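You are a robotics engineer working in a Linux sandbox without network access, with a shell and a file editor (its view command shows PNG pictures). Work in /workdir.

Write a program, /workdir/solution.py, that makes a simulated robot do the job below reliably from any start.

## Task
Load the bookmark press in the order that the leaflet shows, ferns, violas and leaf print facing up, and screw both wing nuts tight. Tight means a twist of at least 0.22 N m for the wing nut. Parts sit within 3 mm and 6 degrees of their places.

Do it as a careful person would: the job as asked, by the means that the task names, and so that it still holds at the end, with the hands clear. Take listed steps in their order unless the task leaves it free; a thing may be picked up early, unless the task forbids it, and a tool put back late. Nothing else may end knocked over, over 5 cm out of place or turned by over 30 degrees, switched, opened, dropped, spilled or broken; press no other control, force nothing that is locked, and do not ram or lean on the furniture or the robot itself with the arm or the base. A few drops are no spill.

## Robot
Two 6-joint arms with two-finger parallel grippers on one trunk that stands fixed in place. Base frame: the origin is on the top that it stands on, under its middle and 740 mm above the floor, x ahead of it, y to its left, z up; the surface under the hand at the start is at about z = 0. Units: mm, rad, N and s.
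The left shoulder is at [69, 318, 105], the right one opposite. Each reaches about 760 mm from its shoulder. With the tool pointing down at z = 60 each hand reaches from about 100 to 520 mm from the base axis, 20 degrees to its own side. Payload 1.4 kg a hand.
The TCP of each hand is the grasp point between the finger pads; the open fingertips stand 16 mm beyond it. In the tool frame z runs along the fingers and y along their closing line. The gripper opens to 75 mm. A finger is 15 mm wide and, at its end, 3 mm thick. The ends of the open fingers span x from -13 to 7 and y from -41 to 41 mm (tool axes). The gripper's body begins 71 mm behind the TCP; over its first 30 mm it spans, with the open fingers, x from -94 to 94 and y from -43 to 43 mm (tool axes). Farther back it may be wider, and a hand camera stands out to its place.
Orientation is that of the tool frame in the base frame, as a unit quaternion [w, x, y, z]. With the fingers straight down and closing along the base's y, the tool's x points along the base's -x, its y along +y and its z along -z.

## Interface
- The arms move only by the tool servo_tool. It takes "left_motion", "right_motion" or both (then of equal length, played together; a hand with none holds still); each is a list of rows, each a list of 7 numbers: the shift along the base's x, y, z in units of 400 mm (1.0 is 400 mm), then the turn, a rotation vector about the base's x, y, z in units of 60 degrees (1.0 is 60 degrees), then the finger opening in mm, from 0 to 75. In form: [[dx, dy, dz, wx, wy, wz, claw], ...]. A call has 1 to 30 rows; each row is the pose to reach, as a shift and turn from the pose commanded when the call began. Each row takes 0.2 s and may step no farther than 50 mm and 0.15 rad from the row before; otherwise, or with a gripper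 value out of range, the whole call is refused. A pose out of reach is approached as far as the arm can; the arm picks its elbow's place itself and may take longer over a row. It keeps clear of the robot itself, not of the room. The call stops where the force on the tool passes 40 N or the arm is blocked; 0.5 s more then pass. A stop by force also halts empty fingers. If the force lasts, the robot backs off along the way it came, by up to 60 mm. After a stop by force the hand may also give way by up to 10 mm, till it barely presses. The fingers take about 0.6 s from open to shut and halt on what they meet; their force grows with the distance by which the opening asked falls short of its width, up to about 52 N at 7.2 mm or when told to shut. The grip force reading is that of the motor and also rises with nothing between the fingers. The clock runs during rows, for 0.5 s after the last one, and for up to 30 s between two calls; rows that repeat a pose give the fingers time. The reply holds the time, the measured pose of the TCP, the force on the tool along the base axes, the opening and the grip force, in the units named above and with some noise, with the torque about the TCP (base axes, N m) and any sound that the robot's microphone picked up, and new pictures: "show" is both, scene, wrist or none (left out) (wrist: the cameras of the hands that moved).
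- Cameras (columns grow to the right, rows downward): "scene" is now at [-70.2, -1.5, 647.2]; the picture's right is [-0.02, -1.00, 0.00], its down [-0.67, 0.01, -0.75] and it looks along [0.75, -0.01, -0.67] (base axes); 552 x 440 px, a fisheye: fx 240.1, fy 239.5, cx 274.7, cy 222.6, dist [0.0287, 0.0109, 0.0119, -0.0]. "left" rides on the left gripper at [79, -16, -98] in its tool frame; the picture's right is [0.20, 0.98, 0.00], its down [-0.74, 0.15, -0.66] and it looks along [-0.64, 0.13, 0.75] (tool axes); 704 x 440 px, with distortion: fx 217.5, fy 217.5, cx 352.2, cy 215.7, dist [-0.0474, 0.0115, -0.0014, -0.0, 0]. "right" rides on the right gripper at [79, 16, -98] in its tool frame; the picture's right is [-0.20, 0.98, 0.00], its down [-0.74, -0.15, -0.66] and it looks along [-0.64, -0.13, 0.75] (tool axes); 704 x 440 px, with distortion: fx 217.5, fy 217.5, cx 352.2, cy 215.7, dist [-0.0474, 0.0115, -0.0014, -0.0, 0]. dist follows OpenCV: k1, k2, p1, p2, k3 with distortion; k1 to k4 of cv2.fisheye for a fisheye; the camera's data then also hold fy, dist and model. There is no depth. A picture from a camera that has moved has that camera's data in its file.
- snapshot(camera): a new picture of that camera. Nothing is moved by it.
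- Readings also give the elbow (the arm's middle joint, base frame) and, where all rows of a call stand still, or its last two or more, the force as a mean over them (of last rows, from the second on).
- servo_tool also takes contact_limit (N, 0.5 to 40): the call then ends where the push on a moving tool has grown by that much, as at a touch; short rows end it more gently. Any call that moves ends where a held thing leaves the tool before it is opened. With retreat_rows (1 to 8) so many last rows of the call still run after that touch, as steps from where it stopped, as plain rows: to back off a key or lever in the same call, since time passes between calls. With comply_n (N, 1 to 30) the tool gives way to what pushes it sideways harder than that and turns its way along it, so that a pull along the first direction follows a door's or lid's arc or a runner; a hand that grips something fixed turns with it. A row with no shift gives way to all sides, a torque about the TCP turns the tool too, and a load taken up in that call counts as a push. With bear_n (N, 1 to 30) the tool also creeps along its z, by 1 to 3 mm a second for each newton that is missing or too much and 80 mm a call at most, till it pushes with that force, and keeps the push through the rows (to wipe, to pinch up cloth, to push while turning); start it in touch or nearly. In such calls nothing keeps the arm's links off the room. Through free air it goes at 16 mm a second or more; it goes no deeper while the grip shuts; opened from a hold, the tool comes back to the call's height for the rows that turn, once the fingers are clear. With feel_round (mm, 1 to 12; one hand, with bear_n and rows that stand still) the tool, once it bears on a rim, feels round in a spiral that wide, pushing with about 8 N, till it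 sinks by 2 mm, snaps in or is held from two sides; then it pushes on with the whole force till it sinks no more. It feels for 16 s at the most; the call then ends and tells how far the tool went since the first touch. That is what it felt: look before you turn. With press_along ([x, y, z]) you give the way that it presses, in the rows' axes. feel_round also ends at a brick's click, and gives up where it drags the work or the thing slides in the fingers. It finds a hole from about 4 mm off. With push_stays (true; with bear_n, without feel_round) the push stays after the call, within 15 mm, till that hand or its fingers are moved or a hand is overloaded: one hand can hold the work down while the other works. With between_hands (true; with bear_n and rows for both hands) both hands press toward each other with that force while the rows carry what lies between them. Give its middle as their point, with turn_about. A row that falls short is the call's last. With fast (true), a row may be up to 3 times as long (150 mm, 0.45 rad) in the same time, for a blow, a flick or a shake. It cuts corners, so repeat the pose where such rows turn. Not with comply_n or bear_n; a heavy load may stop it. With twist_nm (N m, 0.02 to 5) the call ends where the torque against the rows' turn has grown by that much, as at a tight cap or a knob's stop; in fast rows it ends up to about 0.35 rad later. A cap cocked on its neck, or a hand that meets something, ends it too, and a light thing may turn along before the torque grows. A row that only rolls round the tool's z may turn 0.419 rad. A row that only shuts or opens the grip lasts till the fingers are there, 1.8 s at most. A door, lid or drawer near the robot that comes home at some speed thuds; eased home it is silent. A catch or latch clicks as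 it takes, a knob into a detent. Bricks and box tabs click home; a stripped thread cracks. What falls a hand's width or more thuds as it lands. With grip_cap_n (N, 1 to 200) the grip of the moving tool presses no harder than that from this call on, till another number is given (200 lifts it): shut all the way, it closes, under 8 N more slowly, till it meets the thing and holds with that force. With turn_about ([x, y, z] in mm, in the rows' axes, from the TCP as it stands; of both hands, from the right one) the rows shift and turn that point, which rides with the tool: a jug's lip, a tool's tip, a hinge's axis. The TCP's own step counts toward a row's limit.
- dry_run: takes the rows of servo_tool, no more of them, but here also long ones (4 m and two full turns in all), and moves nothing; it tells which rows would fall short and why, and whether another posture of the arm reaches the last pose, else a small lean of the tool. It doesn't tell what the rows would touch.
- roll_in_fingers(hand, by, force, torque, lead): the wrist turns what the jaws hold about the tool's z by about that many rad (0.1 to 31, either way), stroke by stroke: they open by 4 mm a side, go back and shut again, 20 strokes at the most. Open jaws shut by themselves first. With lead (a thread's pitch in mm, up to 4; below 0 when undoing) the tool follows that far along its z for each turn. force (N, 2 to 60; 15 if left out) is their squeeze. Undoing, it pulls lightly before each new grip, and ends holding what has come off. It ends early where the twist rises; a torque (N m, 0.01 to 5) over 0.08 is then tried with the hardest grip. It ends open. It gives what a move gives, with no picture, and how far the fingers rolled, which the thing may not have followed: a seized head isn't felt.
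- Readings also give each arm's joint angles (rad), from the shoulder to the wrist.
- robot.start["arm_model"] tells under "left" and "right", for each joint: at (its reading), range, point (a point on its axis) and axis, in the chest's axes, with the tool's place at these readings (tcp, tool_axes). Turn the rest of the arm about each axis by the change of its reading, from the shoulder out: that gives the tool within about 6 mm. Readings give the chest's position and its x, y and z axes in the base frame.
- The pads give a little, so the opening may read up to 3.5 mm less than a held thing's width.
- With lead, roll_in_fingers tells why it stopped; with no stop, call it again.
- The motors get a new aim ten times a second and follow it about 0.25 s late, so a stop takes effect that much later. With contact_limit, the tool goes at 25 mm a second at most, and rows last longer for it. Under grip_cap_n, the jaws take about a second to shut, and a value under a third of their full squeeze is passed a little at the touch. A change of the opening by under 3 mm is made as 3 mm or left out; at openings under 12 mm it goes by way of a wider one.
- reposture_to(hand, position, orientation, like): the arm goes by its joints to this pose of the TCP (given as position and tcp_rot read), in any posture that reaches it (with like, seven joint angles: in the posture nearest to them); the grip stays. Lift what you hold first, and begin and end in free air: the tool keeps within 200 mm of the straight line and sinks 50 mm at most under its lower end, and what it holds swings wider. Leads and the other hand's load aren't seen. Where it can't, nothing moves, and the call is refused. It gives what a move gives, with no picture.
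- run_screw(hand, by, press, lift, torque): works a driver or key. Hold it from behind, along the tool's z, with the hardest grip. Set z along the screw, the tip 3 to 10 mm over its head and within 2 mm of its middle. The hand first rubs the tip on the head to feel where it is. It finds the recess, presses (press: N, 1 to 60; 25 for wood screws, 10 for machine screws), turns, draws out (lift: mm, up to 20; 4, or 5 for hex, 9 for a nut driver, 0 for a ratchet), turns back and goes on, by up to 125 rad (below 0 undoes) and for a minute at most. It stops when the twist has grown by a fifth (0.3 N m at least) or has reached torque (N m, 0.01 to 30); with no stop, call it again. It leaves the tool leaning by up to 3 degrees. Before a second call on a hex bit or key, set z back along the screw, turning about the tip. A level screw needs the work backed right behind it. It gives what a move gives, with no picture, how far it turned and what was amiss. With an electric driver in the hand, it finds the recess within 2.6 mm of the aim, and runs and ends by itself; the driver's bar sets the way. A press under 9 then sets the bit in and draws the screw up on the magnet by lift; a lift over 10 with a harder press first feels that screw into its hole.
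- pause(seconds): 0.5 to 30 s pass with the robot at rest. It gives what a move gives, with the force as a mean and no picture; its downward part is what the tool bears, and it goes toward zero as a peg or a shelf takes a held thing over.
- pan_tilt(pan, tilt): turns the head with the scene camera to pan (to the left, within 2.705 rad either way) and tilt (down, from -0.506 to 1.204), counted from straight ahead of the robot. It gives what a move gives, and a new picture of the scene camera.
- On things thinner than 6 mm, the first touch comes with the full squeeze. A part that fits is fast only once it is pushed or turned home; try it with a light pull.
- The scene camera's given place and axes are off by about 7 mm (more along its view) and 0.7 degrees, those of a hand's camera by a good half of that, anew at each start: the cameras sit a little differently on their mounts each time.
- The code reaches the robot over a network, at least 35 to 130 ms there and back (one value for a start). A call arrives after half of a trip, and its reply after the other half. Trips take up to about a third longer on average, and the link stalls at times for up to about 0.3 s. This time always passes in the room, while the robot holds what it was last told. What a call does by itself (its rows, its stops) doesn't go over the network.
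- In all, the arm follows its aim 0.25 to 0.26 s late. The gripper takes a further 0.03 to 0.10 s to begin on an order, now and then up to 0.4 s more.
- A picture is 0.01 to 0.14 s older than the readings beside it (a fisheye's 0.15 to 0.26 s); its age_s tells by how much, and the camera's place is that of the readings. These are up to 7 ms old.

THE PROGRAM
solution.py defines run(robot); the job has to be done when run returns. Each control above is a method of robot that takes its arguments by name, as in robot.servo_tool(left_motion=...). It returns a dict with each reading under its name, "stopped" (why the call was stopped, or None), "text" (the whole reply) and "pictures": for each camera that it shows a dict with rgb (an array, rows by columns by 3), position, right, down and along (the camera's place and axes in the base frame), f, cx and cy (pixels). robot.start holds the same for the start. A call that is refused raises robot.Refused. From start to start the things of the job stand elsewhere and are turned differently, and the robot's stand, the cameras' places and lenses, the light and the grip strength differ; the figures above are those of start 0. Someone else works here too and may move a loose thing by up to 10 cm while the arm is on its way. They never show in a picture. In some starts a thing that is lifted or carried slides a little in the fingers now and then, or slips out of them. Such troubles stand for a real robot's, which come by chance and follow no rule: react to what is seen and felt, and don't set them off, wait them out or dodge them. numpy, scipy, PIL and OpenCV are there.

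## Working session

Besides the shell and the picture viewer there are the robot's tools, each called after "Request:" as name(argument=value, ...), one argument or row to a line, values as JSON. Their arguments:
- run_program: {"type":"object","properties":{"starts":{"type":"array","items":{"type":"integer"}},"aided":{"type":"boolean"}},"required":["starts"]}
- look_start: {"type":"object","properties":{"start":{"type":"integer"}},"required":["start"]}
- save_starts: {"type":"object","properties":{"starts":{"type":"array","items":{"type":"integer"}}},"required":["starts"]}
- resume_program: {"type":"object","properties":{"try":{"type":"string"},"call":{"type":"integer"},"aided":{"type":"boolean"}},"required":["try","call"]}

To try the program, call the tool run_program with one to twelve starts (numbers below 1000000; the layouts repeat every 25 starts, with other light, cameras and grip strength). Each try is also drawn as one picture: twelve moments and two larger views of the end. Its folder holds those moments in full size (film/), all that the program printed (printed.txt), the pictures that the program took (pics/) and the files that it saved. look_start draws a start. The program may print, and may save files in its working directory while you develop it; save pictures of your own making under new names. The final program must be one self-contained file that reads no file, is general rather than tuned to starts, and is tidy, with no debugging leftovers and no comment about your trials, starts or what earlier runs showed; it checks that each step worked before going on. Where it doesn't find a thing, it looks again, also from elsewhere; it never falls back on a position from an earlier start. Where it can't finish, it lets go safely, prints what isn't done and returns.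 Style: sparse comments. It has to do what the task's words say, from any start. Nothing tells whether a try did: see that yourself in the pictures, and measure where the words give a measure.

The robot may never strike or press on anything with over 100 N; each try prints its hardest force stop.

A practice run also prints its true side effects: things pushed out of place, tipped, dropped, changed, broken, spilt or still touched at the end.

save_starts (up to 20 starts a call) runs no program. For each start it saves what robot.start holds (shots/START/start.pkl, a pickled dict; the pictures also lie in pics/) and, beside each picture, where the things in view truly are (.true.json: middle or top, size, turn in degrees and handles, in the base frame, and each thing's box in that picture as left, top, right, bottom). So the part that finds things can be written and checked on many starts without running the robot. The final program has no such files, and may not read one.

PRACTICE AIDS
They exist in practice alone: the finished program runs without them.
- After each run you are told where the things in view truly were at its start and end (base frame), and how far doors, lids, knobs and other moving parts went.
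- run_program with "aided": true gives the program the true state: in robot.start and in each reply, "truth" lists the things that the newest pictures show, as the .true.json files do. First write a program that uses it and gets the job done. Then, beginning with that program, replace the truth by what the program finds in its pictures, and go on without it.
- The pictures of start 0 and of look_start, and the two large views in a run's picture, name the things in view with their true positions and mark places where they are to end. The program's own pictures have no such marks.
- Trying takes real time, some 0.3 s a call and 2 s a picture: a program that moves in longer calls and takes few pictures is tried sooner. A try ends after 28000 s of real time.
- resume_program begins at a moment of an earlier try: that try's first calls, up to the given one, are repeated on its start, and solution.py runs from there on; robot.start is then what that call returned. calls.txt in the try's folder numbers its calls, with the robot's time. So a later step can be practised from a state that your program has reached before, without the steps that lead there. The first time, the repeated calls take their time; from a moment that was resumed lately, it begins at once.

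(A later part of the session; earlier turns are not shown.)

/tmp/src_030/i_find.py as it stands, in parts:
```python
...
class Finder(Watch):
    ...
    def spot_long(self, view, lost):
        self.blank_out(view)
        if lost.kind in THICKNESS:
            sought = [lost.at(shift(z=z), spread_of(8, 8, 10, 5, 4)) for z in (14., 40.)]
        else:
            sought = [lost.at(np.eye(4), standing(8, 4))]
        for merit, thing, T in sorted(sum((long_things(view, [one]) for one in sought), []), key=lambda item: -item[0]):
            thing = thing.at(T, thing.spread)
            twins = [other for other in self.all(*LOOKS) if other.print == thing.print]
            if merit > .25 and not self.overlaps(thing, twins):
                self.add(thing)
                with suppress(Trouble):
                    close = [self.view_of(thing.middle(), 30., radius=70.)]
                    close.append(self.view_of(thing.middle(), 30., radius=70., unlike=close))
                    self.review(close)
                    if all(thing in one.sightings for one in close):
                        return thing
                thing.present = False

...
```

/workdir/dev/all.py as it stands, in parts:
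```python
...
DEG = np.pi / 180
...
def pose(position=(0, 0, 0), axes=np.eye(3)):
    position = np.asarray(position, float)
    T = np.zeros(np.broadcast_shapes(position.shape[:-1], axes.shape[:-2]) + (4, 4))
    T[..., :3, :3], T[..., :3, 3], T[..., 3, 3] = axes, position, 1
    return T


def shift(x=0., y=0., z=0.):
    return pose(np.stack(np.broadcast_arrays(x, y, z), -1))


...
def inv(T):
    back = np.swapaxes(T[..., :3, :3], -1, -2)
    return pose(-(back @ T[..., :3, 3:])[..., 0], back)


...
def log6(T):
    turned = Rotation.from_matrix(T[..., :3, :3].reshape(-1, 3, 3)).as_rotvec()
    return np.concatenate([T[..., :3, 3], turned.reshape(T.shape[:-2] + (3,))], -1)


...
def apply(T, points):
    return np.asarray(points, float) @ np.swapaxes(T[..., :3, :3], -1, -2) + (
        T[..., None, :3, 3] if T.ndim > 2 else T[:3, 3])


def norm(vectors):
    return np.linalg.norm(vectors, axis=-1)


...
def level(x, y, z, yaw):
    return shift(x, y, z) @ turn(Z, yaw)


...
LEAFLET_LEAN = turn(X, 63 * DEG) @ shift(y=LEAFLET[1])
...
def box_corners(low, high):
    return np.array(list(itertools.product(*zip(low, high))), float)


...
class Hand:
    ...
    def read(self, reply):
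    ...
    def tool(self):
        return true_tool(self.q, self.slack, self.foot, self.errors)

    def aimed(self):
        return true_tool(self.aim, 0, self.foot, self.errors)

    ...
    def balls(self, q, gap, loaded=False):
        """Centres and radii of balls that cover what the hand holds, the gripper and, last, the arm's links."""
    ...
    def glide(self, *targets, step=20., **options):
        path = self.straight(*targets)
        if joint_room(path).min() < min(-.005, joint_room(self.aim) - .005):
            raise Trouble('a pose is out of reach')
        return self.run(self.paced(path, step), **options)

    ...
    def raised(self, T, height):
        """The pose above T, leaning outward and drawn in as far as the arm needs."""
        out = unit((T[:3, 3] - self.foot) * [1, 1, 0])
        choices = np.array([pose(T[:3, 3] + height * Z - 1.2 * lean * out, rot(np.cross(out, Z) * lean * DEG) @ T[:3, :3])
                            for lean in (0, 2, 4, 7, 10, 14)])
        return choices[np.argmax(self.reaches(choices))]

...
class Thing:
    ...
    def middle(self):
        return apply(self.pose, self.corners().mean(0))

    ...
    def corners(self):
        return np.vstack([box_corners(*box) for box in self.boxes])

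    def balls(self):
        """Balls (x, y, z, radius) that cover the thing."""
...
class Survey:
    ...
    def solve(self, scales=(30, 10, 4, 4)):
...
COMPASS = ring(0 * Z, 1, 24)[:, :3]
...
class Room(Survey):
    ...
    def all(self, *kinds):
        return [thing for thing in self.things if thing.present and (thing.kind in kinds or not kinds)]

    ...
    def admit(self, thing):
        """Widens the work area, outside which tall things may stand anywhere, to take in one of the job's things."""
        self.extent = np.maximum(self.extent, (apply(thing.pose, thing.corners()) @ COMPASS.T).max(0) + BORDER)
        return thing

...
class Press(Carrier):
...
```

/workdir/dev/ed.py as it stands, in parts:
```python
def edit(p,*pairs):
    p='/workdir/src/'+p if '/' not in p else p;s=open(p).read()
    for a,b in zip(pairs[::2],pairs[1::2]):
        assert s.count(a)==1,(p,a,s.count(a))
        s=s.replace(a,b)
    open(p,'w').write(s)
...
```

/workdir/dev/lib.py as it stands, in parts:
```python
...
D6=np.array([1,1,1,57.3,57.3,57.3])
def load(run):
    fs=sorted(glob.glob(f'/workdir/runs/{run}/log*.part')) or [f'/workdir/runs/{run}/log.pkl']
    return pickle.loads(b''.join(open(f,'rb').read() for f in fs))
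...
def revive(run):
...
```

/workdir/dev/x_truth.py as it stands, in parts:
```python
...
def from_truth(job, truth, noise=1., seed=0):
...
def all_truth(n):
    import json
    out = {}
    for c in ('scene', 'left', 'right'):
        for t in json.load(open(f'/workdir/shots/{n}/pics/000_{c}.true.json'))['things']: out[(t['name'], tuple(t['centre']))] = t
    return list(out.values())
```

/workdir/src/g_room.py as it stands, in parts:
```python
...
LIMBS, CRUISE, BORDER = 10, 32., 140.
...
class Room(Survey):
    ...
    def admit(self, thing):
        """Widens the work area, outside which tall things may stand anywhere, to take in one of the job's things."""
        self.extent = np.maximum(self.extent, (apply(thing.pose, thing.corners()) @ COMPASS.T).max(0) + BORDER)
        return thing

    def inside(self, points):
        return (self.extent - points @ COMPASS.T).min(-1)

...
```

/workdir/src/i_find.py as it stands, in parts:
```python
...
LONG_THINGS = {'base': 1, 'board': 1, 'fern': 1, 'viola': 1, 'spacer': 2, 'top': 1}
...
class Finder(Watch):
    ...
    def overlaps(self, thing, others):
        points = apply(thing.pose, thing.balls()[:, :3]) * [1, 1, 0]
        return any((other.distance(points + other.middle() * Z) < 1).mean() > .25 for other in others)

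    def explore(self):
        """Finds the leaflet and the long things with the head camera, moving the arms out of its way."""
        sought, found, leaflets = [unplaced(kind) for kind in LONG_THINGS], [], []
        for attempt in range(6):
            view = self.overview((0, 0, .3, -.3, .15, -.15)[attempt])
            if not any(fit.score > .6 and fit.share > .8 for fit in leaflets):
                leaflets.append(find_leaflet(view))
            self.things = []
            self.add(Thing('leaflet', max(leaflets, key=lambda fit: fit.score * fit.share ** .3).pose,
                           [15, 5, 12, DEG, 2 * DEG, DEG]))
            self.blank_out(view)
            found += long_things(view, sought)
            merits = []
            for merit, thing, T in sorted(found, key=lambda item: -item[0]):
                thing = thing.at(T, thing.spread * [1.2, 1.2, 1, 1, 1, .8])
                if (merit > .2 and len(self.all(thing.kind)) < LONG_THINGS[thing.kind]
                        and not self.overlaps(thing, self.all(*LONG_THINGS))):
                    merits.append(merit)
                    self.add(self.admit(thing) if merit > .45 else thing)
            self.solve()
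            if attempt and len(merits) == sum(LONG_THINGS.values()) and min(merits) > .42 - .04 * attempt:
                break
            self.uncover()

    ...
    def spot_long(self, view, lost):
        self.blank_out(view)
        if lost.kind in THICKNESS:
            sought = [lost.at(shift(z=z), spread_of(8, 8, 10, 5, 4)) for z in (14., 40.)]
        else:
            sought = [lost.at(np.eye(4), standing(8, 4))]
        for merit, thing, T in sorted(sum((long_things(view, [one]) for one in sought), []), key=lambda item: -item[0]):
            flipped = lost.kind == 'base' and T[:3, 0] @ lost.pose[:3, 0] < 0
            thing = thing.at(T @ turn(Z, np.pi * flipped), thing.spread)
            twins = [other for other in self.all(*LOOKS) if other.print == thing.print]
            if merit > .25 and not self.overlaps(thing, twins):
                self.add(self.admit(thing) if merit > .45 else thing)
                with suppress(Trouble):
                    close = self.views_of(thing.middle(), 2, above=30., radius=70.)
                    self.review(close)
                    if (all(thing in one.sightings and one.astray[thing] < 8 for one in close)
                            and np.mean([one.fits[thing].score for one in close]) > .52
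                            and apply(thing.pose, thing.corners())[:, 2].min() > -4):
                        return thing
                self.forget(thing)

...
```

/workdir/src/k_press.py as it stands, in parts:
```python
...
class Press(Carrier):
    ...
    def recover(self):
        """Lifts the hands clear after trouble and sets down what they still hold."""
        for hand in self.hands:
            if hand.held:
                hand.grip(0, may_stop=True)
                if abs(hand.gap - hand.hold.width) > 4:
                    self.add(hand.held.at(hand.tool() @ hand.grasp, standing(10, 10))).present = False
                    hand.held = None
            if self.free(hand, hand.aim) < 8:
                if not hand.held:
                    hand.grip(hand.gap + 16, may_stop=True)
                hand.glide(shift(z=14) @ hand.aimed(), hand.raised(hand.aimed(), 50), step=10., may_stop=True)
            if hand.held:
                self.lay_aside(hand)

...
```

View /workdir/maps.png

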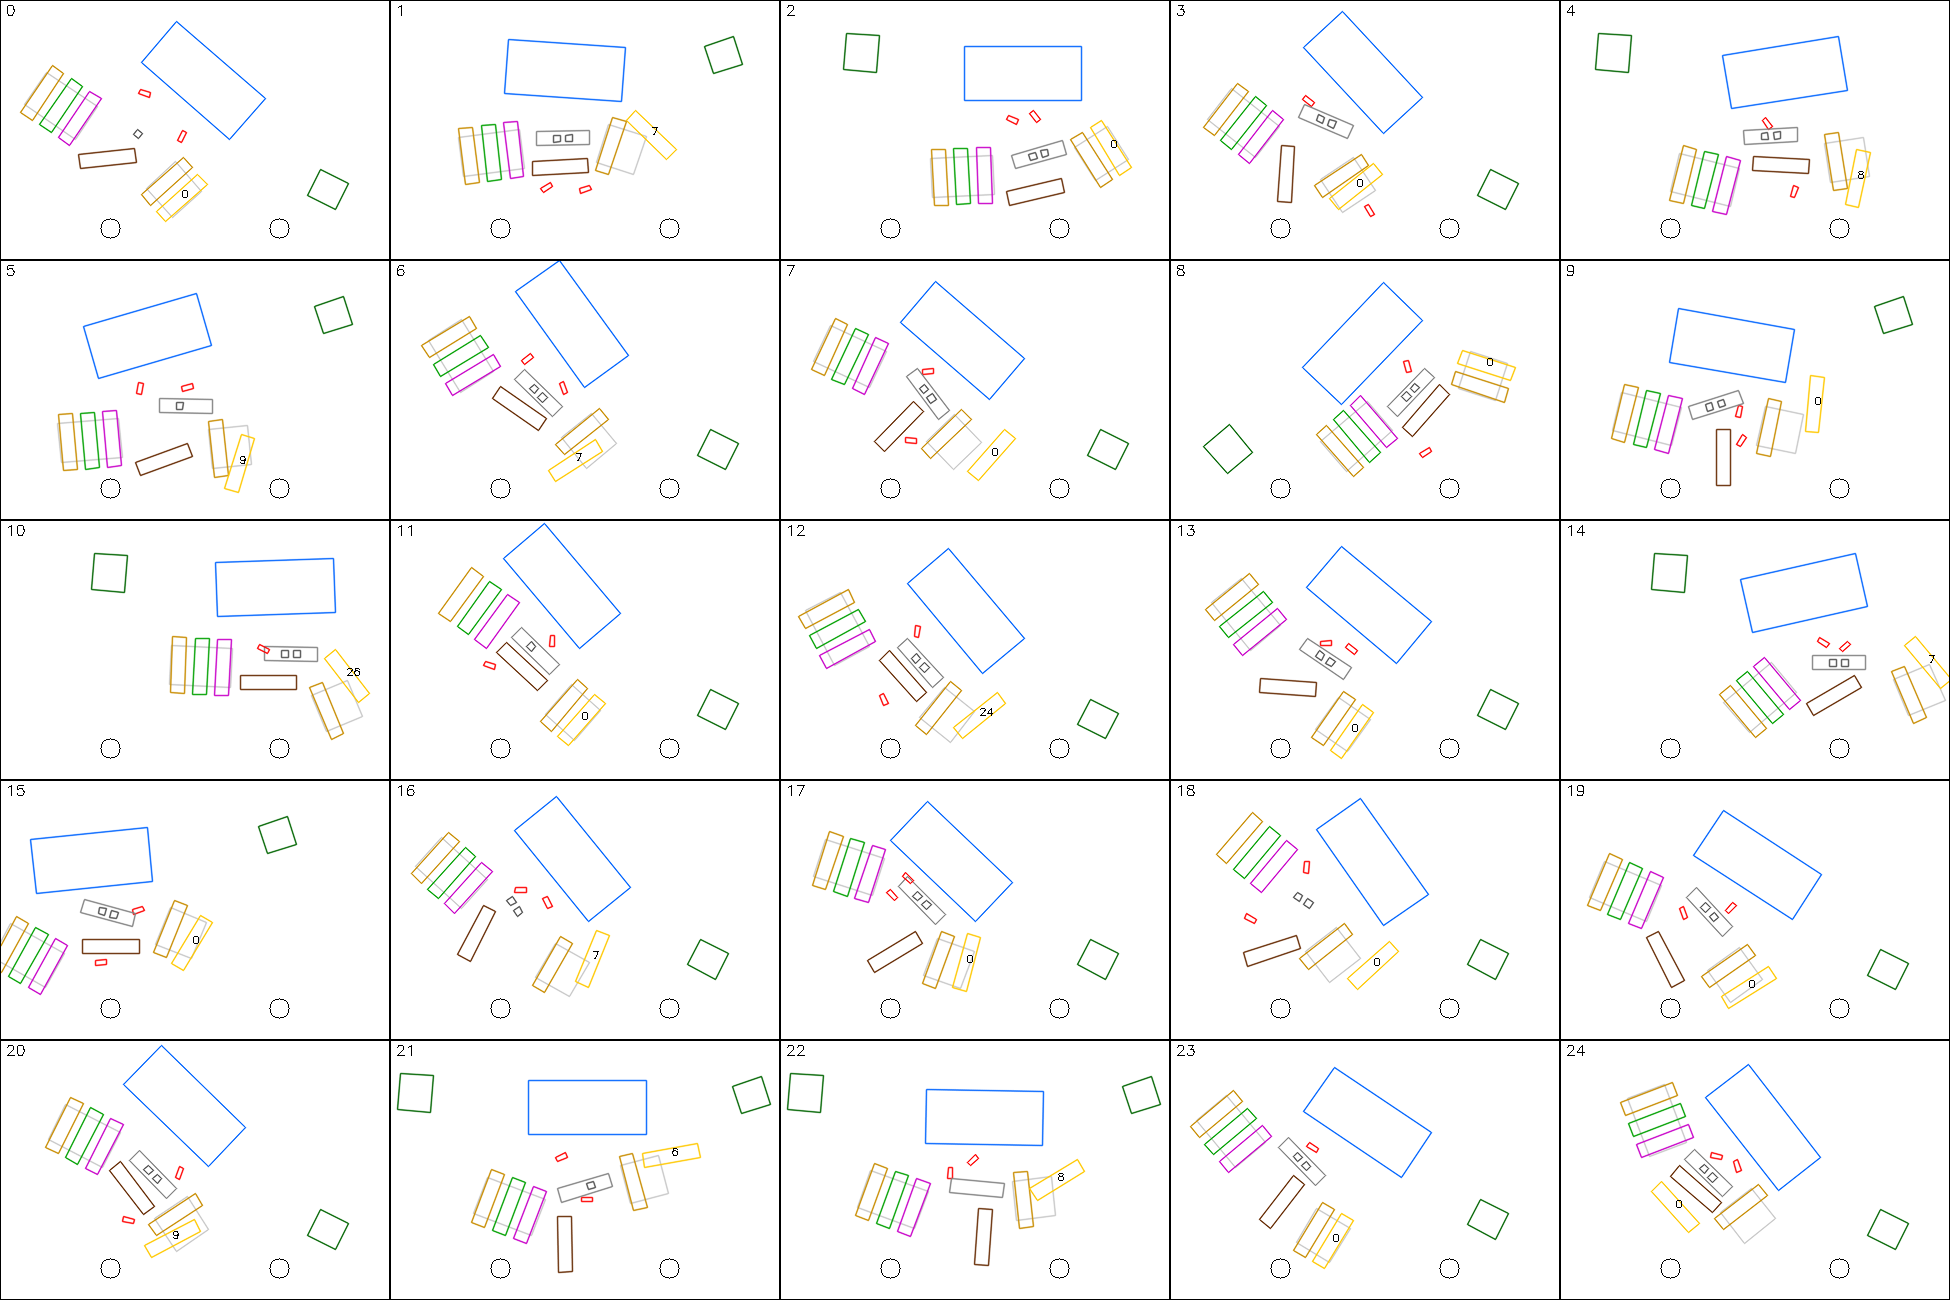

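```bash
cd /workdir; cat dev/x_truth.py | head -40; cd dev; cat > q1.py <<'E'
from lib import *
exec(open('x_truth.py').read())
J,log,notes=revive('039_start18')
L=[t for t in log[0][2]['truth'] if t['name']=='leaflet'][0];print(L)
F=level(*L['centre'][:2],0,L['yaw']*DEG);h=J.hands[1]
G=J.all('leaflet')[0].pose@inv(LEAFLET_LEAN);print(log6(inv(F)@G)*D6)
for i in (0,72,74,75,76):
    h.read(log[i][2]);c,r=h.balls(h.q,75);p=apply(inv(F),c)
    for s in (1,):
        k=np.argmax(s*p[:,1]+r);print(i,len(r)-k,p[k],r[k],(s*p[:,1]+r)[-10:])
E
python3 q1.py
```

```text
FLAT = np.array([10, 10, .3, .2 * DEG, .2 * DEG, 3 * DEG])
def from_truth(job, truth, noise=1., seed=0):
    rng = np.random.default_rng(seed); rests = [t for t in truth if 'rest' in t['name']]
    for t in truth:
        n = t['name']; c = np.array(t['centre'], float); yaw = t['yaw'] * DEG; sp = FLAT; T = level(c[0], c[1], 0, yaw)
        if 'base' in n: k = 'base'
        elif 'rest' in n:
            for y in ((-72, 0, 72) if 'blotter' in n else (-32, 32)): job.add(Thing('rest', T @ turn(Z, np.pi / 2) @ shift(y=y), FLAT))
            continue
        elif 'blotter' in n or 'spacer' in n: k = n.split()[0].replace('corrugated', 'spacer'); T = T @ shift(z=c[2] + 2)
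        elif n == 'wing nut board': k = 'board'
        elif n == 'wide washer': k = 'washer'; T = T @ shift(z=c[2] + 1); sp = np.array([10, 10, .3, .5 * DEG, .5 * DEG, .1 * DEG])
        elif n == 'leaflet': k = 'leaflet'; T = T @ shift(y=-96) @ LEAFLET_LEAN; sp = np.array([10, 5, 8, .7 * DEG, 2 * DEG, DEG])
        elif n == 'press top board':
            k = 'top'; T = level(*c, yaw); sp = np.array([10, 10, 4, 6 * DEG, 3 * DEG, 3 * DEG])
            if t['tilt']:
                h = t['foot_top_z'][1] - t['foot_top_z'][0]; a = t['tilt'] * DEG
                r = min(rests, key=lambda r: norm(np.array(r['centre']) - c))['centre'] if rests else c + 1; l = apply(inv(T), r)
                ph = min(np.linspace(0, np.pi / 2, 30), key=lambda p: abs(np.sin(a) * (200 * np.cos(p) + 50 * np.sin(p)) + 12 * np.cos(a) - h))
                up = np.array([np.sign(l[0]) * np.cos(ph), np.sign(l[1]) * np.sin(ph), 0]); T = T @ pose(axes=rot(np.cross(up, Z) * a))
            T = T @ shift(z=6)
        elif n == 'wing nut' and t['tilt'] < 20: k = 'nut'; T = T @ shift(z=t['foot_top_z'][0]); sp = FLAT
        elif n == 'wing nut': k = 'nut'; T = level(c[0], c[1], max(8.4, c[2] - .6), yaw) @ turn(X, np.pi / 2) @ shift(z=-10.5); sp = np.array([10, .5, 10, 3 * DEG, 6 * DEG, 10 * DEG])
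        else: continue
        d = level(*(rng.normal(size=2) * 3 * noise), 0, 0)
        th = job.add(Thing(k, d @ T, sp)); th.true = T
def all_truth(n):
    import json
    out = {}
    for c in ('scene', 'left', 'right'):
        for t in json.load(open(f'/workdir/shots/{n}/pics/000_{c}.true.json'))['things']: out[(t['name'], tuple(t['centre']))] = t
    return list(out.values())
{'name': 'leaflet', 'centre': [581.0, -26.0, 133.0], 'size': [420.0, 193.0, 265.0], 'yaw': -145.0, 'tilt': 0, 'foot_top_z': [0.0, 265.0]}
[  4.79 -88.53   6.39  -2.49   0.12  -1.03]
0 37 [346.14 162.33 177.77] 6.0 [-17.7  -14.28 -10.85  -7.43   1.36  34.92  68.48 102.04 135.6  147.49]
72 37 [405.8  203.39 193.1 ] 6.0 [-18.18 -17.38 -16.58 -15.77  -5.26  34.61  74.48 114.35 154.22 176.96]
74 64 [363.29 224.92 175.55] 6.0 [-12.32  -7.55  -2.77   2.    14.88  60.07 105.27 150.46 195.65 212.95]
75 1 [393.57 158.66 298.33] 55.0 [ -9.75  -2.52   4.7   11.92  22.01  68.33 114.65 160.97 207.29 213.66]
76 64 [386.64 236.97 200.29] 6.0 [-13.11  -9.29  -5.48  -1.66   7.61  54.25 100.89 147.54 194.18 214.49]
```

```bash
cd /workdir/dev; cat > q1.py <<'E'
from lib import *
exec(open('x_truth.py').read())
J,log,notes=revive('039_start18');h=J.hands[1]
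n=np.array([1,-1,0])/2**.5
for i in (0,72,74,75,76):
    h.read(log[i][2]);c,r=h.balls(h.q,75);d=c@n+r;k=np.argmax(d);print(i,len(r)-k,round(d[k]),d[-11:-10],d[-3:],h.tool()[:3,3]@n)
print(J.extent[21],COMPASS[21])
class R: pass
for s in range(25):
    r=R();r.start=pickle.load(open(f'../shots/{s}/start.pkl','rb'));J=Press(r);e0=J.extent.copy();T=all_truth(s);from_truth(J,T,0)
    for t in J.all():
        if t.kind not in('leaflet','rest'): J.admit(t)
    L=[t for t in T if t['name']=='leaflet'][0];a=round((L['yaw']+90)/45);k=(a*3)%24;n=COMPASS[k]
    box=lambda t:apply(level(*t['centre'],t['yaw']*DEG),box_corners(-np.array(t['size'])/2,np.array(t['size'])/2))
    home=max((h.balls(h.q,75)[0]@n+h.balls(h.q,75)[1]).max() for h in J.hands)
    print(s,a*45,round(L['yaw']+90),'leaflet back %.0f mid %.0f'%((box(L)@n).max(),np.dot(L['centre'],n)),'home %.0f ext0 %.0f ext %.0f'%(home,e0[k],J.extent[k]),[(t['name'][-6:],round(np.dot(t['centre'],n)),t['size'][2]) for t in T if t['name'] not in('leaflet',) and t['size'][2]>70],[h.home.round() for h in J.hands])
E
python3 q1.py
```

```text
0 37 535 [385.89] [462.87 504.38 516.01] 428.96768373966887
72 37 565 [399.41] [469.01 515.86 540.31] 479.6913888464265
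74 64 594 [463.33] [503.09 554.13 571.98] 488.92694249722007
75 1 572 [477.97] [514.4  566.59 572.12] 452.6135645485986
76 64 601 [496.49] [499.08 551.58 572.81] 510.56741994355986
694.2733037192529 [ 0.71 -0.71  0.  ]
0 -45 -41 leaflet back 546 mid 436 home 531 ext0 532 ext 532 [(' pilea', 477, 197.0)] [array([186., 628., 118.]), array([ 302., -298.,  125.])]
1 0 -4 leaflet back 735 mid 624 home 501 ext0 517 ext 622 [(' pilea', 677, 197.0)] [array([397., 297., 112.]), array([ 395., -297.,  121.])]
2 0 0 leaflet back 710 mid 613 home 502 ext0 517 ext 619 [('pothos', 687, 174.0)] [array([396., 297., 102.]), array([ 397., -297.,  117.])]
3 -45 -47 leaflet back 534 mid 431 home 537 ext0 539 ext 539 [(' pilea', 477, 197.0)] [array([393., 297., 112.]), array([ 388., -221.,  119.])]
4 0 9 leaflet back 743 mid 615 home 503 ext0 518 ext 595 [('pothos', 687, 174.0)] [array([398., 296., 108.]), array([ 398., -296.,  116.])]
5 0 16 leaflet back 754 mid 603 home 502 ext0 519 ext 577 [(' pilea', 677, 197.0)] [array([399., 297., 108.]), array([ 397., -297.,  116.])]
6 -45 -54 leaflet back 553 mid 425 home 536 ext0 538 ext 538 [(' pilea', 477, 197.0)] [array([399., 297., 113.]), array([ 387., -221.,  118.])]
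7 -45 -41 leaflet back 494 mid 383 home 537 ext0 538 ext 538 [(' pilea', 477, 197.0)] [array([397., 296., 108.]), array([ 388., -220.,  116.])]
8 45 46 leaflet back 514 mid 414 home 532 ext0 534 ext 534 [('pothos', 486, 174.0)] [array([305., 297., 129.]), array([ 398., -297.,  116.])]
9 0 -10 leaflet back 701 mid 569 home 502 ext0 517 ext 602 [(' pilea', 677, 197.0)] [array([396., 297., 109.]), array([ 397., -296.,  117.])]
10 0 2 leaflet back 739 mid 635 home 503 ext0 517 ext 597 [('pothos', 687, 174.0)] [array([397., 297., 108.]), array([ 397., -298.,  115.])]
11 -45 -50 leaflet back 509 mid 395 home 537 ext0 539 ext 539 [(' pilea', 477, 197.0)] [array([187., 629., 109.]), array([ 388., -221.,  117.])]
12 -45 -50 leaflet back 481 mid 366 home 537 ext0 538 ext 538 [(' pilea', 427, 197.0)] [array([395., 296., 109.]), array([ 387., -221.,  117.])]
13 -45 -40 leaflet back 529 mid 414 home 532 ext0 534 ext 534 [(' pilea', 477, 197.0)] [array([396., 297., 115.]), array([ 305., -297.,  124.])]
14 0 13 leaflet back 755 mid 614 home 502 ext0 518 ext 599 [('pothos', 687, 174.0)] [array([398., 296., 109.]), array([ 398., -297.,  116.])]
15 0 6 leaflet back 705 mid 587 home 502 ext0 517 ext 589 [(' pilea', 677, 197.0)] [array([396., 297., 109.]), array([ 397., -296.,  117.])]
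16 -45 -51 leaflet back 505 mid 387 home 537 ext0 539 ext 539 [(' pilea', 477, 197.0)] [array([187., 629., 108.]), array([ 388., -221.,  117.])]
17 -45 -44 leaflet back 454 mid 354 home 537 ext0 538 ext 538 [(' pilea', 477, 197.0)] [array([188., 629., 109.]), array([ 387., -221.,  117.])]
18 -45 -55 leaflet back 561 mid 429 home 533 ext0 535 ext 535 [(' pilea', 477, 197.0)] [array([187., 630., 122.]), array([ 306., -297.,  123.])]
19 -45 -33 leaflet back 549 mid 411 home 533 ext0 535 ext 535 [(' pilea', 477, 197.0)] [array([398., 296., 122.]), array([ 306., -297.,  123.])]
20 -45 -44 leaflet back 527 mid 427 home 537 ext0 538 ext 538 [(' pilea', 477, 197.0)] [array([397., 296., 110.]), array([ 388., -221.,  117.])]
21 0 0 leaflet back 732 mid 635 home 502 ext0 517 ext 644 [('pothos', 687, 174.0), (' pilea', 677, 197.0)] [array([397., 297., 109.]), array([ 396., -297.,  117.])]
22 0 -1 leaflet back 698 mid 598 home 502 ext0 518 ext 606 [('pothos', 687, 174.0), (' pilea', 677, 197.0)] [array([398., 296., 108.]), array([ 397., -297.,  123.])]
23 -45 -34 leaflet back 553 mid 418 home 532 ext0 534 ext 534 [(' pilea', 477, 197.0)] [array([159., 542., 127.]), array([ 305., -297.,  125.])]
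24 -45 -52 leaflet back 540 mid 419 home 533 ext0 535 ext 535 [(' pilea', 477, 197.0)] [array([398., 296., 121.]), array([ 306., -297.,  124.])]
```

```bash
cd /workdir; cat > dev/e15.py <<'E'
exec(open('/workdir/dev/ed.py').read())
edit('g_room.py',
'''        """Widens the work area, outside which tall things may stand anywhere, to take in one of the job's things."""
        self.extent = np.maximum(self.extent, (apply(thing.pose, thing.corners()) @ COMPASS.T).max(0) + BORDER)
        return thing
''',
'''        """Widens the work area to take in one of the job's things.

        Tall things may stand anywhere outside it, and a wall right behind the leaflet.
        """
        reach = (apply(thing.pose, thing.corners()) @ COMPASS.T).max(0) + BORDER
        for leaflet in self.all('leaflet'):
            behind = COMPASS @ leaflet.pose[:3, 2] < -.8
            reach[behind] = np.minimum(reach, COMPASS @ leaflet.pose[:3, 3] + 60)[behind]
        self.extent = np.maximum(self.extent, reach)
        return thing
''')
edit('i_find.py',
"""                    merits.append(merit)
                    self.add(self.admit(thing) if merit > .45 else thing)
            self.solve()
            if attempt and len(merits) == sum(LONG_THINGS.values()) and min(merits) > .42 - .04 * attempt:
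""",
"""                    merits[self.add(thing)] = merit
            for thing, other in itertools.permutations(merits, 2):
                if merits[thing] > .45 and norm(thing.middle() - other.middle()) < 250:
                    self.admit(thing)
            self.solve()
            if attempt and len(merits) == sum(LONG_THINGS.values()) and min(merits.values()) > .42 - .04 * attempt:
""",
"            merits = []\n            for merit, thing, T in sorted(found","            merits = {}\n            for merit, thing, T in sorted(found",
"""                self.add(self.admit(thing) if merit > .45 else thing)
                with suppress""","""                self.add(thing)
                with suppress""",
"if merit > .25 and not self.overlaps(thing, twins):","if merit > .25 and self.inside(thing.middle()) > -100 and not self.overlaps(thing, twins):")
edit('k_press.py',
"hand.glide(shift(z=14) @ hand.aimed(), hand.raised(hand.aimed(), 50), step=10., may_stop=True)",
"hand.glide(hand.raised(hand.aimed(), 14), hand.raised(hand.aimed(), 50), step=10., may_stop=True)")
E
python3 dev/e15.py; grep -h "explored" runs/*/trace.txt | cut -c1-80; sed -n 14,24p runs/039_start18/trace.txt | cut -c1-150; grep -l "outside\|blocked" runs/*/trace.txt; rm -rf runs/030_* runs/031_* runs/032_* runs/033_* runs/034_* runs/035_* runs/036_* runs/041_* runs/042_*; dev/b.sh
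```

```text
#25 explored 6  to7 sp6 vi9 bo11 ba12 fe11
#6 explored 2  vi6 fe4 bo6 ba4 sp4 sp4 to6
#25 explored 6  fe11 vi12 sp15 ba12 bo43 sp255
#6 explored 2  sp7 to9 bo8 fe8 vi7 ba8 sp9
#24 explored 6  vi18 fe16 bo21 ba19 sp18 sp17 to95
#14 explored 4  sp3 bo1 vi7 fe7 to6 ba3 sp123
#24 explored 6  to7 sp6 bo11 ba5 vi10 fe11
#24 explored 6  to15 sp15 bo19 ba20 vi25 fe25 sp265
#14 explored 4  sp4 bo3 vi7 fe2 to4 ba1 sp123
#22 explored 6  to14 sp15 bo19 ba19 vi24 fe24 sp270
#14 explored 4  sp3 bo1 fe7 vi2 to7 ba3 sp123
#24 explored 6  vi9 fe10 sp14 ba12 bo9 sp254
#6 explored 2  to13 vi8 bo5 fe8 ba10 sp11 sp8
#6 explored 2  vi12 fe11 bo20 ba16 to22 sp18 sp13
#27 explored 6  fe11 vi10 sp15 bo12 ba11 sp315
#25 explored 6  fe11 vi11 sp10 bo17 ba10 sp16 to16
#11 explored 3  to8 bo13 sp11 fe11 ba9 vi9 sp526
#24 explored 6  fe12 vi11 sp13 ba10 bo12 sp255
#24 explored 6  fe11 vi11 bo17 sp10 ba10 sp17
#10 explored 3  to4 bo12 sp11 fe10 ba10 vi9 sp526
#25 explored 6  fe13 vi11 sp12 sp5 bo13 ba10
#21 explored 5  fe11 vi11 bo16 sp10 sp12 ba9 to15
#7 explored 2  vi9 fe10 to4 bo12 sp11 ba9 sp11
#25 explored 6  fe11 vi10 sp13 sp5 ba10 bo13
#11 explored 3  sp7 bo8 to8 vi9 fe9 ba9 sp11
#19 explored 5  vi18 fe16 bo21 sp19 ba20 sp17 to75
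#16 explored 4  sp3 bo1 to7 vi1 ba3 fe2 sp10
#19 explored 5  to6 sp5 ba6 bo7 vi7 fe8 sp477
#21 explored 5  bo12 to10 sp10 vi12 ba10 fe11 sp101
#19 explored 5  fe2 vi2 ba4 sp8 sp1 bo3 to8
#6 explored 2  fe11 vi13 bo20 ba16 sp19 to24 sp14
#20 explored 5  sp9 bo8 to6 vi8 fe7 ba6 sp7
#14 explored 4  to11 bo27 sp16 ba24 vi33 fe42 sp44
#30 explored 6  vi9 fe9 bo10 ba9 sp8 sp220
#75 TROUBLE the right arm was stopped: stopped in row 7 (right hand): the arm was blocked (forearm on something outside); the commanded pose is now th
#87 found spacer [673.3 438.0 17.2]
#87 search nut
#93 found nut [385.6 400.7 8.5]
#93 search nut
#99 found nut [566.1 196.1 8.1]
#99 stock 30  bo10 to6 sp7 vi11 ba7 fe12 sp13 nu11 nu12 wa9 wa9
#99 nut [0.6 57.3 1.1] [389.0 398.5 8.5] 3
#99 nut [2.5 57.2 0.5] [566.0 192.3 8.2] 3
#99 pick fern 49.60 left 9.08 [622.1 376.0 18.1] 18.10 -> [269.1 326.1 62.0] 18.02
#101   see fern True 0.91/1.00/0.6  
runs/031_start0/trace.txt
runs/039_start18/trace.txt
```

Request:
run_program(
  starts=[105,108,109,111,112,113,114,115],
  aided=true,
)

```text
start 105: the program ran to its end; ended at 1473 s after 969 calls; force stops 0; side effects: none; picture: runs/043_start105/film.png
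truly, at the start (base frame, mm): bookmark press base middle [163.0, 111.0, 29.0], turned 110.0 degrees; fern blotter middle [230.0, 375.0, 18.0], turned 5.0 degrees; corrugated spacer middle [202.0, -85.0, 18.0], turned 6.0 degrees; viola blotter middle [237.0, 296.0, 18.0], turned 5.0 degrees; corrugated spacer middle [224.0, 455.0, 18.0], turned 5.0 degrees; press top board middle [149.0, -160.0, 21.0], turned -17.0 degrees; wide washer middle [354.0, 55.0, 19.0], turned -91.0 degrees; wing nut middle [416.0, 197.0, 9.0], turned -12.0 degrees; wing nut middle [419.0, 27.0, 9.0], turned 106.0 degrees; blotter rest middle [230.0, 375.0, 8.0], turned -85.0 degrees; leaflet middle [603.0, 170.0, 133.0], turned -74.0 degrees; press board rest middle [206.0, -124.0, 8.0], turned -84.0 degrees; wing nut board middle [354.0, 33.0, 10.0], turned -91.0 degrees; yard pilea middle [677.0, -495.0, 98.0], turned -162.0 degrees
truly, at the end (base frame, mm): bookmark press base middle [163.0, 108.0, 29.0], turned 110.0 degrees; corrugated spacer middle [163.0, 109.0, 32.0], turned -70.0 degrees; corrugated spacer middle [163.0, 109.0, 24.0], turned -70.0 degrees; press top board middle [163.0, 109.0, 40.0], turned 110.0 degrees; wide washer middle [135.0, 186.0, 47.0], turned -140.0 degrees; wide washer middle [192.0, 31.0, 47.0], turned -49.0 degrees; wing nut middle [135.0, 185.0, 58.0], turned 118.0 degrees; wing nut middle [192.0, 31.0, 58.0], turned -77.0 degrees; wing nut board middle [353.0, 33.0, 10.0], turned -92.0 degrees; press board rest middle [206.0, -124.0, 8.0], turned -84.0 degrees; blotter rest middle [230.0, 375.0, 8.0], turned -85.0 degrees; leaflet middle [603.0, 170.0, 133.0], turned -74.0 degrees
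#67 moved press [-28.9 -17.3 -0.0 0.3 -0.0 -28.4]
#297 search nut
#644 stroke True 18 gap 2.60 F 30.70 6 16 25 22 18 17 25 25 35 26 31 26 33 29 37 35
#649 search nut
#682 search nut
#945 stroke True 18 gap 2.60 F 31.00 14 25 29 32 26 37 38
#967 moved press [-1.9 0.4 0.3 0.0 0.0 -0.1]
The press is loaded and both wing nuts are tight.
cpu 171 MB 622

start 108: the program ran to its end; ended at 1427 s after 875 calls; force stops 0; side effects: none; picture: runs/043_start108/film.png
truly, at the start (base frame, mm): bookmark press base middle [337.0, -218.0, 29.0], turned -41.0 degrees; fern blotter middle [245.0, 29.0, 18.0], turned 41.0 degrees; corrugated spacer middle [422.0, -410.0, 18.0], turned 72.0 degrees; viola blotter middle [298.0, -31.0, 18.0], turned 41.0 degrees; corrugated spacer middle [193.0, 89.0, 18.0], turned 41.0 degrees; press top board middle [498.0, -434.0, 22.0], turned 72.0 degrees; wide washer middle [387.0, -148.0, 19.0], turned -44.0 degrees; wide washer middle [418.0, -178.0, 19.0], turned -44.0 degrees; wing nut middle [187.0, -217.0, 9.0], turned 120.0 degrees; wing nut middle [494.0, -152.0, 9.0], turned 15.0 degrees; wing nut board middle [403.0, -163.0, 10.0], turned -44.0 degrees; press board rest middle [460.0, -422.0, 8.0], turned -18.0 degrees; yard pothos middle [199.0, 489.0, 87.0], turned -50.0 degrees; blotter rest middle [245.0, 29.0, 8.0], turned -49.0 degrees; leaflet middle [576.0, 9.0, 133.0], turned -44.0 degrees
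truly, at the end (base frame, mm): bookmark press base middle [332.0, -217.0, 29.0], turned -45.0 degrees; fern blotter middle [332.0, -216.0, 20.0], turned -46.0 degrees; corrugated spacer middle [331.0, -216.0, 24.0], turned -46.0 degrees; viola blotter middle [331.0, -216.0, 28.0], turned -46.0 degrees; corrugated spacer middle [332.0, -217.0, 32.0], turned -46.0 degrees; press top board middle [332.0, -217.0, 40.0], turned -46.0 degrees; wide washer middle [389.0, -275.0, 47.0], turned -130.0 degrees; wing nut middle [390.0, -275.0, 58.0], turned 154.0 degrees; wing nut middle [274.0, -158.0, 58.0], turned -3.0 degrees; wing nut board middle [403.0, -163.0, 10.0], turned -44.0 degrees; press board rest middle [460.0, -422.0, 8.0], turned -18.0 degrees; yard pothos middle [199.0, 489.0, 87.0], turned -50.0 degrees; blotter rest middle [245.0, 29.0, 8.0], turned -49.0 degrees; leaflet middle [576.0, 9.0, 133.0], turned -44.0 degrees
#51 search spacer
#57 search top
#303 search nut
#611 stroke True 18 gap 2.60 F 30.10 5 11 19 13 19 26 23 20 36 27 33 35 37 54
#617 search nut
#659 search nut
#872 stroke True 18 gap 2.60 F 29.60 11 28 31 28 27 40 40
The press is loaded and both wing nuts are tight.
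cpu 219 MB 674

start 109: the program ran to its end; ended at 1366 s after 811 calls; force stops 0; side effects: none; picture: runs/043_start109/film.png
truly, at the start (base frame, mm): bookmark press base middle [171.0, 113.0, 29.0], turned 180.0 degrees; fern blotter middle [307.0, 387.0, 18.0], turned -14.0 degrees; corrugated spacer middle [276.0, -51.0, 18.0], turned -12.0 degrees; viola blotter middle [288.0, 309.0, 18.0], turned -14.0 degrees; corrugated spacer middle [327.0, 465.0, 18.0], turned -14.0 degrees; press top board middle [360.0, -214.0, 6.0], turned 174.0 degrees; wide washer middle [350.0, 162.0, 19.0], turned -73.0 degrees; wide washer middle [363.0, 120.0, 19.0], turned -73.0 degrees; wing nut middle [334.0, 56.0, 8.0], turned 169.0 degrees; wing nut middle [230.0, 49.0, 9.0], turned -31.0 degrees; blotter rest middle [307.0, 387.0, 8.0], turned -104.0 degrees; wing nut board middle [357.0, 141.0, 10.0], turned -73.0 degrees; press board rest middle [268.0, -90.0, 8.0], turned -102.0 degrees; leaflet middle [569.0, 82.0, 133.0], turned -100.0 degrees; yard pilea middle [677.0, -495.0, 98.0], turned -162.0 degrees
truly, at the end (base frame, mm): bookmark press base middle [172.0, 112.0, 29.0], turned 171.0 degrees; press top board middle [171.0, 112.0, 40.0], turned -8.0 degrees; wide washer middle [253.0, 100.0, 47.0], turned -89.0 degrees; wide washer middle [91.0, 124.0, 47.0], turned -45.0 degrees; wing nut middle [91.0, 125.0, 58.0], turned 78.0 degrees; wing nut middle [253.0, 100.0, 58.0], turned 99.0 degrees; wing nut board middle [357.0, 141.0, 10.0], turned -73.0 degrees; press board rest middle [268.0, -90.0, 8.0], turned -102.0 degrees; blotter rest middle [307.0, 387.0, 8.0], turned -104.0 degrees; leaflet middle [569.0,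 82.0, 133.0], turned -100.0 degrees
#61 moved press [45.2 11.1 0.4 0.1 -0.2 -0.7]
#266 search nut
#509 stroke True 18 gap 2.60 F 31.30 9 13 30 19 18 23 31 31 32 32 33 34 36 44
#535 search nut
#786 stroke True 18 gap 2.60 F 30.00 16 22 26 25 23 31 30 36 31 45
#809 moved press [0.7 -0.3 0.3 -0.0 -0.1 -8.2]
The press is loaded and both wing nuts are tight.
cpu 197 MB 619

start 111: the program ran to its end; ended at 1289 s after 840 calls; force stops 0; side effects: none; picture: runs/043_start111/film.png
truly, at the start (base frame, mm): bookmark press base middle [352.0, 225.0, 29.0], turned -133.0 degrees; fern blotter middle [561.0, 378.0, 18.0], turned -36.0 degrees; corrugated spacer middle [213.0, 74.0, 18.0], turned -41.0 degrees; viola blotter middle [513.0, 314.0, 18.0], turned -36.0 degrees; corrugated spacer middle [608.0, 443.0, 18.0], turned -36.0 degrees; press top board middle [161.0, 13.0, 22.0], turned -41.0 degrees; wide washer middle [424.0, 192.0, 19.0], turned -134.0 degrees; wing nut middle [356.0, 340.0, 9.0], turned -110.0 degrees; wing nut middle [443.0, 117.0, 9.0], turned -2.0 degrees; yard pilea middle [199.0, -475.0, 98.0], turned 153.0 degrees; press board rest middle [187.0, 43.0, 8.0], turned -131.0 degrees; leaflet middle [640.0, 82.0, 133.0], turned -140.0 degrees; wing nut board middle [408.0, 176.0, 10.0], turned -134.0 degrees
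truly, at the end (base frame, mm): bookmark press base middle [359.0, 235.0, 29.0], turned -135.0 degrees; fern blotter middle [359.0, 234.0, 20.0], turned 46.0 degrees; corrugated spacer middle [358.0, 234.0, 24.0], turned 45.0 degrees; viola blotter middle [358.0, 234.0, 28.0], turned 45.0 degrees; corrugated spacer middle [358.0, 234.0, 32.0], turned 45.0 degrees; press top board middle [359.0, 234.0, 40.0], turned 45.0 degrees; wide washer middle [301.0, 176.0, 47.0], turned -60.0 degrees; wide washer middle [417.0, 293.0, 47.0], turned 79.0 degrees; wing nut middle [416.0, 293.0, 58.0], turned 150.0 degrees; wing nut middle [301.0, 176.0, 58.0], turned 129.0 degrees; wing nut board middle [408.0, 176.0, 10.0], turned -134.0 degrees; press board rest middle [187.0, 43.0, 8.0], turned -131.0 degrees; yard pilea middle [199.0, -475.0, 98.0], turned 153.0 degrees; leaflet middle [640.0, 82.0, 133.0], turned -140.0 degrees; blotter rest middle [561.0, 378.0, 8.0], turned -126.0 degrees
#98 TROUBLE the left arm was stopped: stopped in row 7 (left hand): the held thing left the tool; the commanded pose is now the measured one run/_logged_run/glide/pick_up/fetch
#99 search viola
#257 search nut
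#527 stroke True 18 gap 2.60 F 30.90 14 25 20 25 27 27 30 31 34 36 41
#537 TROUBLE the fingers missed the nut pick_up/fetch/thread_on/start_nut/screw
#539 search nut
#576 search nut
#837 stroke True 18 gap 2.20 F 31.80 12 28 30 35 35
The press is loaded and both wing nuts are tight.
cpu 147 MB 628

start 112: the program ran to its end; ended at 1344 s after 872 calls; force stops 0; side effects: none; picture: runs/043_start112/film.png
truly, at the start (base frame, mm): bookmark press base middle [317.0, 257.0, 29.0], turned -138.0 degrees; fern blotter middle [486.0, 491.0, 18.0], turned -62.0 degrees; corrugated spacer middle [204.0, 130.0, 18.0], turned -39.0 degrees; viola blotter middle [415.0, 454.0, 18.0], turned -62.0 degrees; corrugated spacer middle [556.0, 529.0, 18.0], turned -62.0 degrees; press top board middle [176.0, -17.0, 15.0], turned -51.0 degrees; wide washer middle [381.0, 211.0, 19.0], turned -138.0 degrees; wide washer middle [348.0, 181.0, 19.0], turned -138.0 degrees; wing nut middle [476.0, 206.0, 9.0], turned -7.0 degrees; wing nut middle [233.0, 326.0, 9.0], turned -157.0 degrees; wing nut board middle [365.0, 196.0, 10.0], turned -138.0 degrees; blotter rest middle [486.0, 491.0, 8.0], turned -152.0 degrees; leaflet middle [551.0, 33.0, 133.0], turned -140.0 degrees; press board rest middle [179.0, 99.0, 8.0], turned -129.0 degrees; yard pilea middle [164.0, -440.0, 98.0], turned 153.0 degrees
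truly, at the end (base frame, mm): bookmark press base middle [322.0, 255.0, 29.0], turned -141.0 degrees; fern blotter middle [321.0, 254.0, 20.0], turned 39.0 degrees; corrugated spacer middle [322.0, 255.0, 24.0], turned 39.0 degrees; viola blotter middle [322.0, 254.0, 28.0], turned 39.0 degrees; corrugated spacer middle [322.0, 254.0, 32.0], turned -141.0 degrees; press top board middle [322.0, 254.0, 40.0], turned 39.0 degrees; wide washer middle [258.0, 204.0, 47.0], turned -156.0 degrees; wide washer middle [386.0, 306.0, 47.0], turned -113.0 degrees; wing nut middle [258.0, 203.0, 58.0], turned -44.0 degrees; wing nut middle [387.0, 306.0, 58.0], turned 161.0 degrees; press board rest middle [179.0, 99.0, 8.0], turned -129.0 degrees; wing nut board middle [365.0, 196.0, 10.0], turned -138.0 degrees; yard pilea middle [164.0, -440.0, 98.0], turned 153.0 degrees; leaflet middle [551.0, 33.0, 133.0], turned -140.0 degrees; blotter rest middle [486.0, 491.0, 8.0], turned -152.0 degrees
#87 TROUBLE the left arm was stopped: stopped in row 7 (left hand): the held thing left the tool; the commanded pose is now the measured one run/_logged_run/glide/pick_up/fetch
#88 search spacer
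#272 search nut
#553 stroke True 18 gap 2.30 F 31.30 9 16 18 21 23 27 24 30 32 40 38
#564 TROUBLE there is no place for the nut lay_aside/fetch/thread_on/start_nut/screw
#576 search nut
#609 search nut
#869 stroke True 18 gap 2.50 F 30.50 21 22 25 28 25 38 35
The press is loaded and both wing nuts are tight.
cpu 171 MB 629

start 113: the program ran to its end; ended at 1308 s after 854 calls; force stops 0; side effects: none; picture: runs/043_start113/film.png
truly, at the start (base frame, mm): bookmark press base middle [278.0, 276.0, 29.0], turned -94.0 degrees; fern blotter middle [538.0, 425.0, 18.0], turned -51.0 degrees; corrugated spacer middle [167.0, 112.0, 18.0], turned -35.0 degrees; viola blotter middle [475.0, 375.0, 18.0], turned -51.0 degrees; corrugated spacer middle [600.0, 475.0, 18.0], turned -51.0 degrees; press top board middle [120.0, 47.0, 22.0], turned -35.0 degrees; wide washer middle [391.0, 160.0, 19.0], turned -124.0 degrees; wide washer middle [367.0, 123.0, 19.0], turned -124.0 degrees; wing nut middle [415.0, 47.0, 9.0], turned 51.0 degrees; wing nut middle [435.0, 140.0, 9.0], turned 92.0 degrees; wing nut board middle [379.0, 142.0, 10.0], turned -124.0 degrees; blotter rest middle [538.0, 425.0, 8.0], turned -141.0 degrees; yard pilea middle [199.0, -475.0, 98.0], turned 153.0 degrees; leaflet middle [572.0, -14.0, 133.0], turned -130.0 degrees; press board rest middle [144.0, 79.0, 8.0], turned -125.0 degrees
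truly, at the end (base frame, mm): bookmark press base middle [276.0, 275.0, 29.0], turned -95.0 degrees; fern blotter middle [276.0, 275.0, 20.0], turned 85.0 degrees; corrugated spacer middle [276.0, 274.0, 24.0], turned 85.0 degrees; viola blotter middle [276.0, 275.0, 28.0], turned 85.0 degrees; corrugated spacer middle [276.0, 274.0, 32.0], turned 85.0 degrees; press top board middle [276.0, 274.0, 40.0], turned 85.0 degrees; wide washer middle [269.0, 194.0, 47.0], turned -27.0 degrees; wing nut middle [268.0, 193.0, 58.0], turned 129.0 degrees; press board rest middle [144.0, 79.0, 8.0], turned -125.0 degrees; wing nut board middle [379.0, 142.0, 10.0], turned -124.0 degrees; yard pilea middle [199.0, -475.0, 98.0], turned 153.0 degrees; blotter rest middle [538.0, 425.0, 8.0], turned -141.0 degrees; leaflet middle [572.0, -14.0, 133.0], turned -130.0 degrees
#48 search spacer
#277 search nut
#585 stroke True 18 gap 2.40 F 29.50 24 33 38 35
#610 search nut
#851 stroke True 18 gap 2.40 F 30.90 8 16 23 20 26 25 26 30 32 41 34 38
The press is loaded and both wing nuts are tight.
cpu 165 MB 624

start 114: the program ran to its end; ended at 636 s after 360 calls; force stops 0; side effects: none; picture: runs/043_start114/film.png
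truly, at the start (base frame, mm): bookmark press base middle [247.0, -283.0, 29.0], turned -60.0 degrees; fern blotter middle [241.0, -18.0, 18.0], turned 40.0 degrees; corrugated spacer middle [251.0, -550.0, 18.0], turned 23.0 degrees; viola blotter middle [292.0, -79.0, 18.0], turned 40.0 degrees; corrugated spacer middle [190.0, 44.0, 18.0], turned 40.0 degrees; press top board middle [366.0, -618.0, 19.0], turned 40.0 degrees; wide washer middle [365.0, -278.0, 19.0], turned -90.0 degrees; wide washer middle [365.0, -322.0, 19.0], turned -90.0 degrees; wing nut middle [423.0, -322.0, 9.0], turned 130.0 degrees; wing nut middle [438.0, -244.0, 9.0], turned 59.0 degrees; wing nut board middle [365.0, -300.0, 10.0], turned -90.0 degrees; leaflet middle [614.0, -175.0, 133.0], turned -77.0 degrees; yard pothos middle [687.0, 305.0, 87.0], turned -95.0 degrees; press board rest middle [267.0, -587.0, 8.0], turned -67.0 degrees; blotter rest middle [241.0, -18.0, 8.0], turned -50.0 degrees
truly, at the end (base frame, mm): bookmark press base middle [253.0, -283.0, 29.0], turned -68.0 degrees; corrugated spacer middle [252.0, -283.0, 32.0], turned -68.0 degrees; press top board middle [253.0, -284.0, 40.0], turned -67.0 degrees; wide washer middle [284.0, -359.0, 47.0], turned -107.0 degrees; wide washer middle [222.0, -208.0, 47.0], turned -67.0 degrees; wing nut middle [222.0, -208.0, 65.0], turned 20.0 degrees; wing nut middle [438.0, -244.0, 9.0], turned 59.0 degrees; wing nut board middle [365.0, -300.0, 10.0], turned -90.0 degrees; blotter rest middle [241.0, -18.0, 8.0], turned -50.0 degrees; leaflet middle [614.0, -175.0, 133.0], turned -77.0 degrees; press board rest middle [267.0, -587.0, 8.0], turned -67.0 degrees; yard pothos middle [687.0, 305.0, 87.0],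 turned -95.0 degrees
#65 moved press [-4.2 -6.3 0.1 0.2 0.0 -5.7]
#151 search spacer
#301 search nut
#334 TROUBLE the nut is not on its stud watch_nut/run_down/screw/attempt/run
#346 TROUBLE the nut is not on its stud watch_nut/run_down/screw/attempt/run
#355 TROUBLE the nut is not on its stud watch_nut/run_down/screw/attempt/run
Stopped because the left camera does not find the parts. Not done: screw a wing nut tight, screw a wing nut tight, put the press back.
#360 TROUBLE the right arm has no clear way route/drive/withdraw/run/run
cpu 151 MB 558

start 115: the program ran to its end; ended at 1275 s after 795 calls; force stops 0; side effects: none; picture: runs/043_start115/film.png
truly, at the start (base frame, mm): bookmark press base middle [279.0, 300.0, 29.0], turned -90.0 degrees; fern blotter middle [248.0, 595.0, 18.0], turned -29.0 degrees; corrugated spacer middle [342.0, 87.0, 18.0], turned -22.0 degrees; viola blotter middle [208.0, 526.0, 18.0], turned -29.0 degrees; corrugated spacer middle [287.0, 665.0, 18.0], turned -29.0 degrees; press top board middle [292.0, 10.0, 22.0], turned 149.0 degrees; wide washer middle [406.0, 331.0, 19.0], turned -105.0 degrees; wide washer middle [394.0, 289.0, 19.0], turned -105.0 degrees; wing nut middle [410.0, 202.0, 8.0], turned 110.0 degrees; wing nut middle [223.0, 336.0, 9.0], turned 93.0 degrees; wing nut board middle [400.0, 310.0, 10.0], turned -105.0 degrees; leaflet middle [587.0, 369.0, 133.0], turned -84.0 degrees; press board rest middle [327.0, 50.0, 8.0], turned -112.0 degrees; yard pilea middle [677.0, -295.0, 98.0], turned -162.0 degrees; blotter rest middle [248.0, 595.0, 8.0], turned -119.0 degrees
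truly, at the end (base frame, mm): bookmark press base middle [281.0, 290.0, 29.0], turned -89.0 degrees; fern blotter middle [281.0, 289.0, 20.0], turned -89.0 degrees; corrugated spacer middle [280.0, 290.0, 24.0], turned 91.0 degrees; viola blotter middle [281.0, 290.0, 28.0], turned 91.0 degrees; corrugated spacer middle [280.0, 289.0, 32.0], turned 91.0 degrees; press top board middle [281.0, 289.0, 40.0], turned -89.0 degrees; wide washer middle [282.0, 208.0, 47.0], turned -29.0 degrees; wing nut middle [282.0, 208.0, 58.0], turned -42.0 degrees; wing nut middle [280.0, 372.0, 58.0], turned 179.0 degrees; press board rest middle [327.0, 49.0, 8.0], turned -112.0 degrees; wing nut board middle [400.0, 310.0, 10.0], turned -105.0 degrees; yard pilea middle [677.0, -295.0, 98.0], turned -162.0 degrees; leaflet middle [597.0, 371.0, 133.0], turned -85.0 degrees; blotter rest middle [248.0, 595.0, 8.0], turned -119.0 degrees
#259 search nut
#291 search nut
#523 stroke True 18 gap 2.50 F 31.90 6 20 20 19 25 24 36 32 31 30 51
#550 search nut
#792 stroke True 18 gap 2.50 F 29.50 10 28 29 30 29 31 36 35 36 44
The press is loaded and both wing nuts are tight.
cpu 141 MB 595
```

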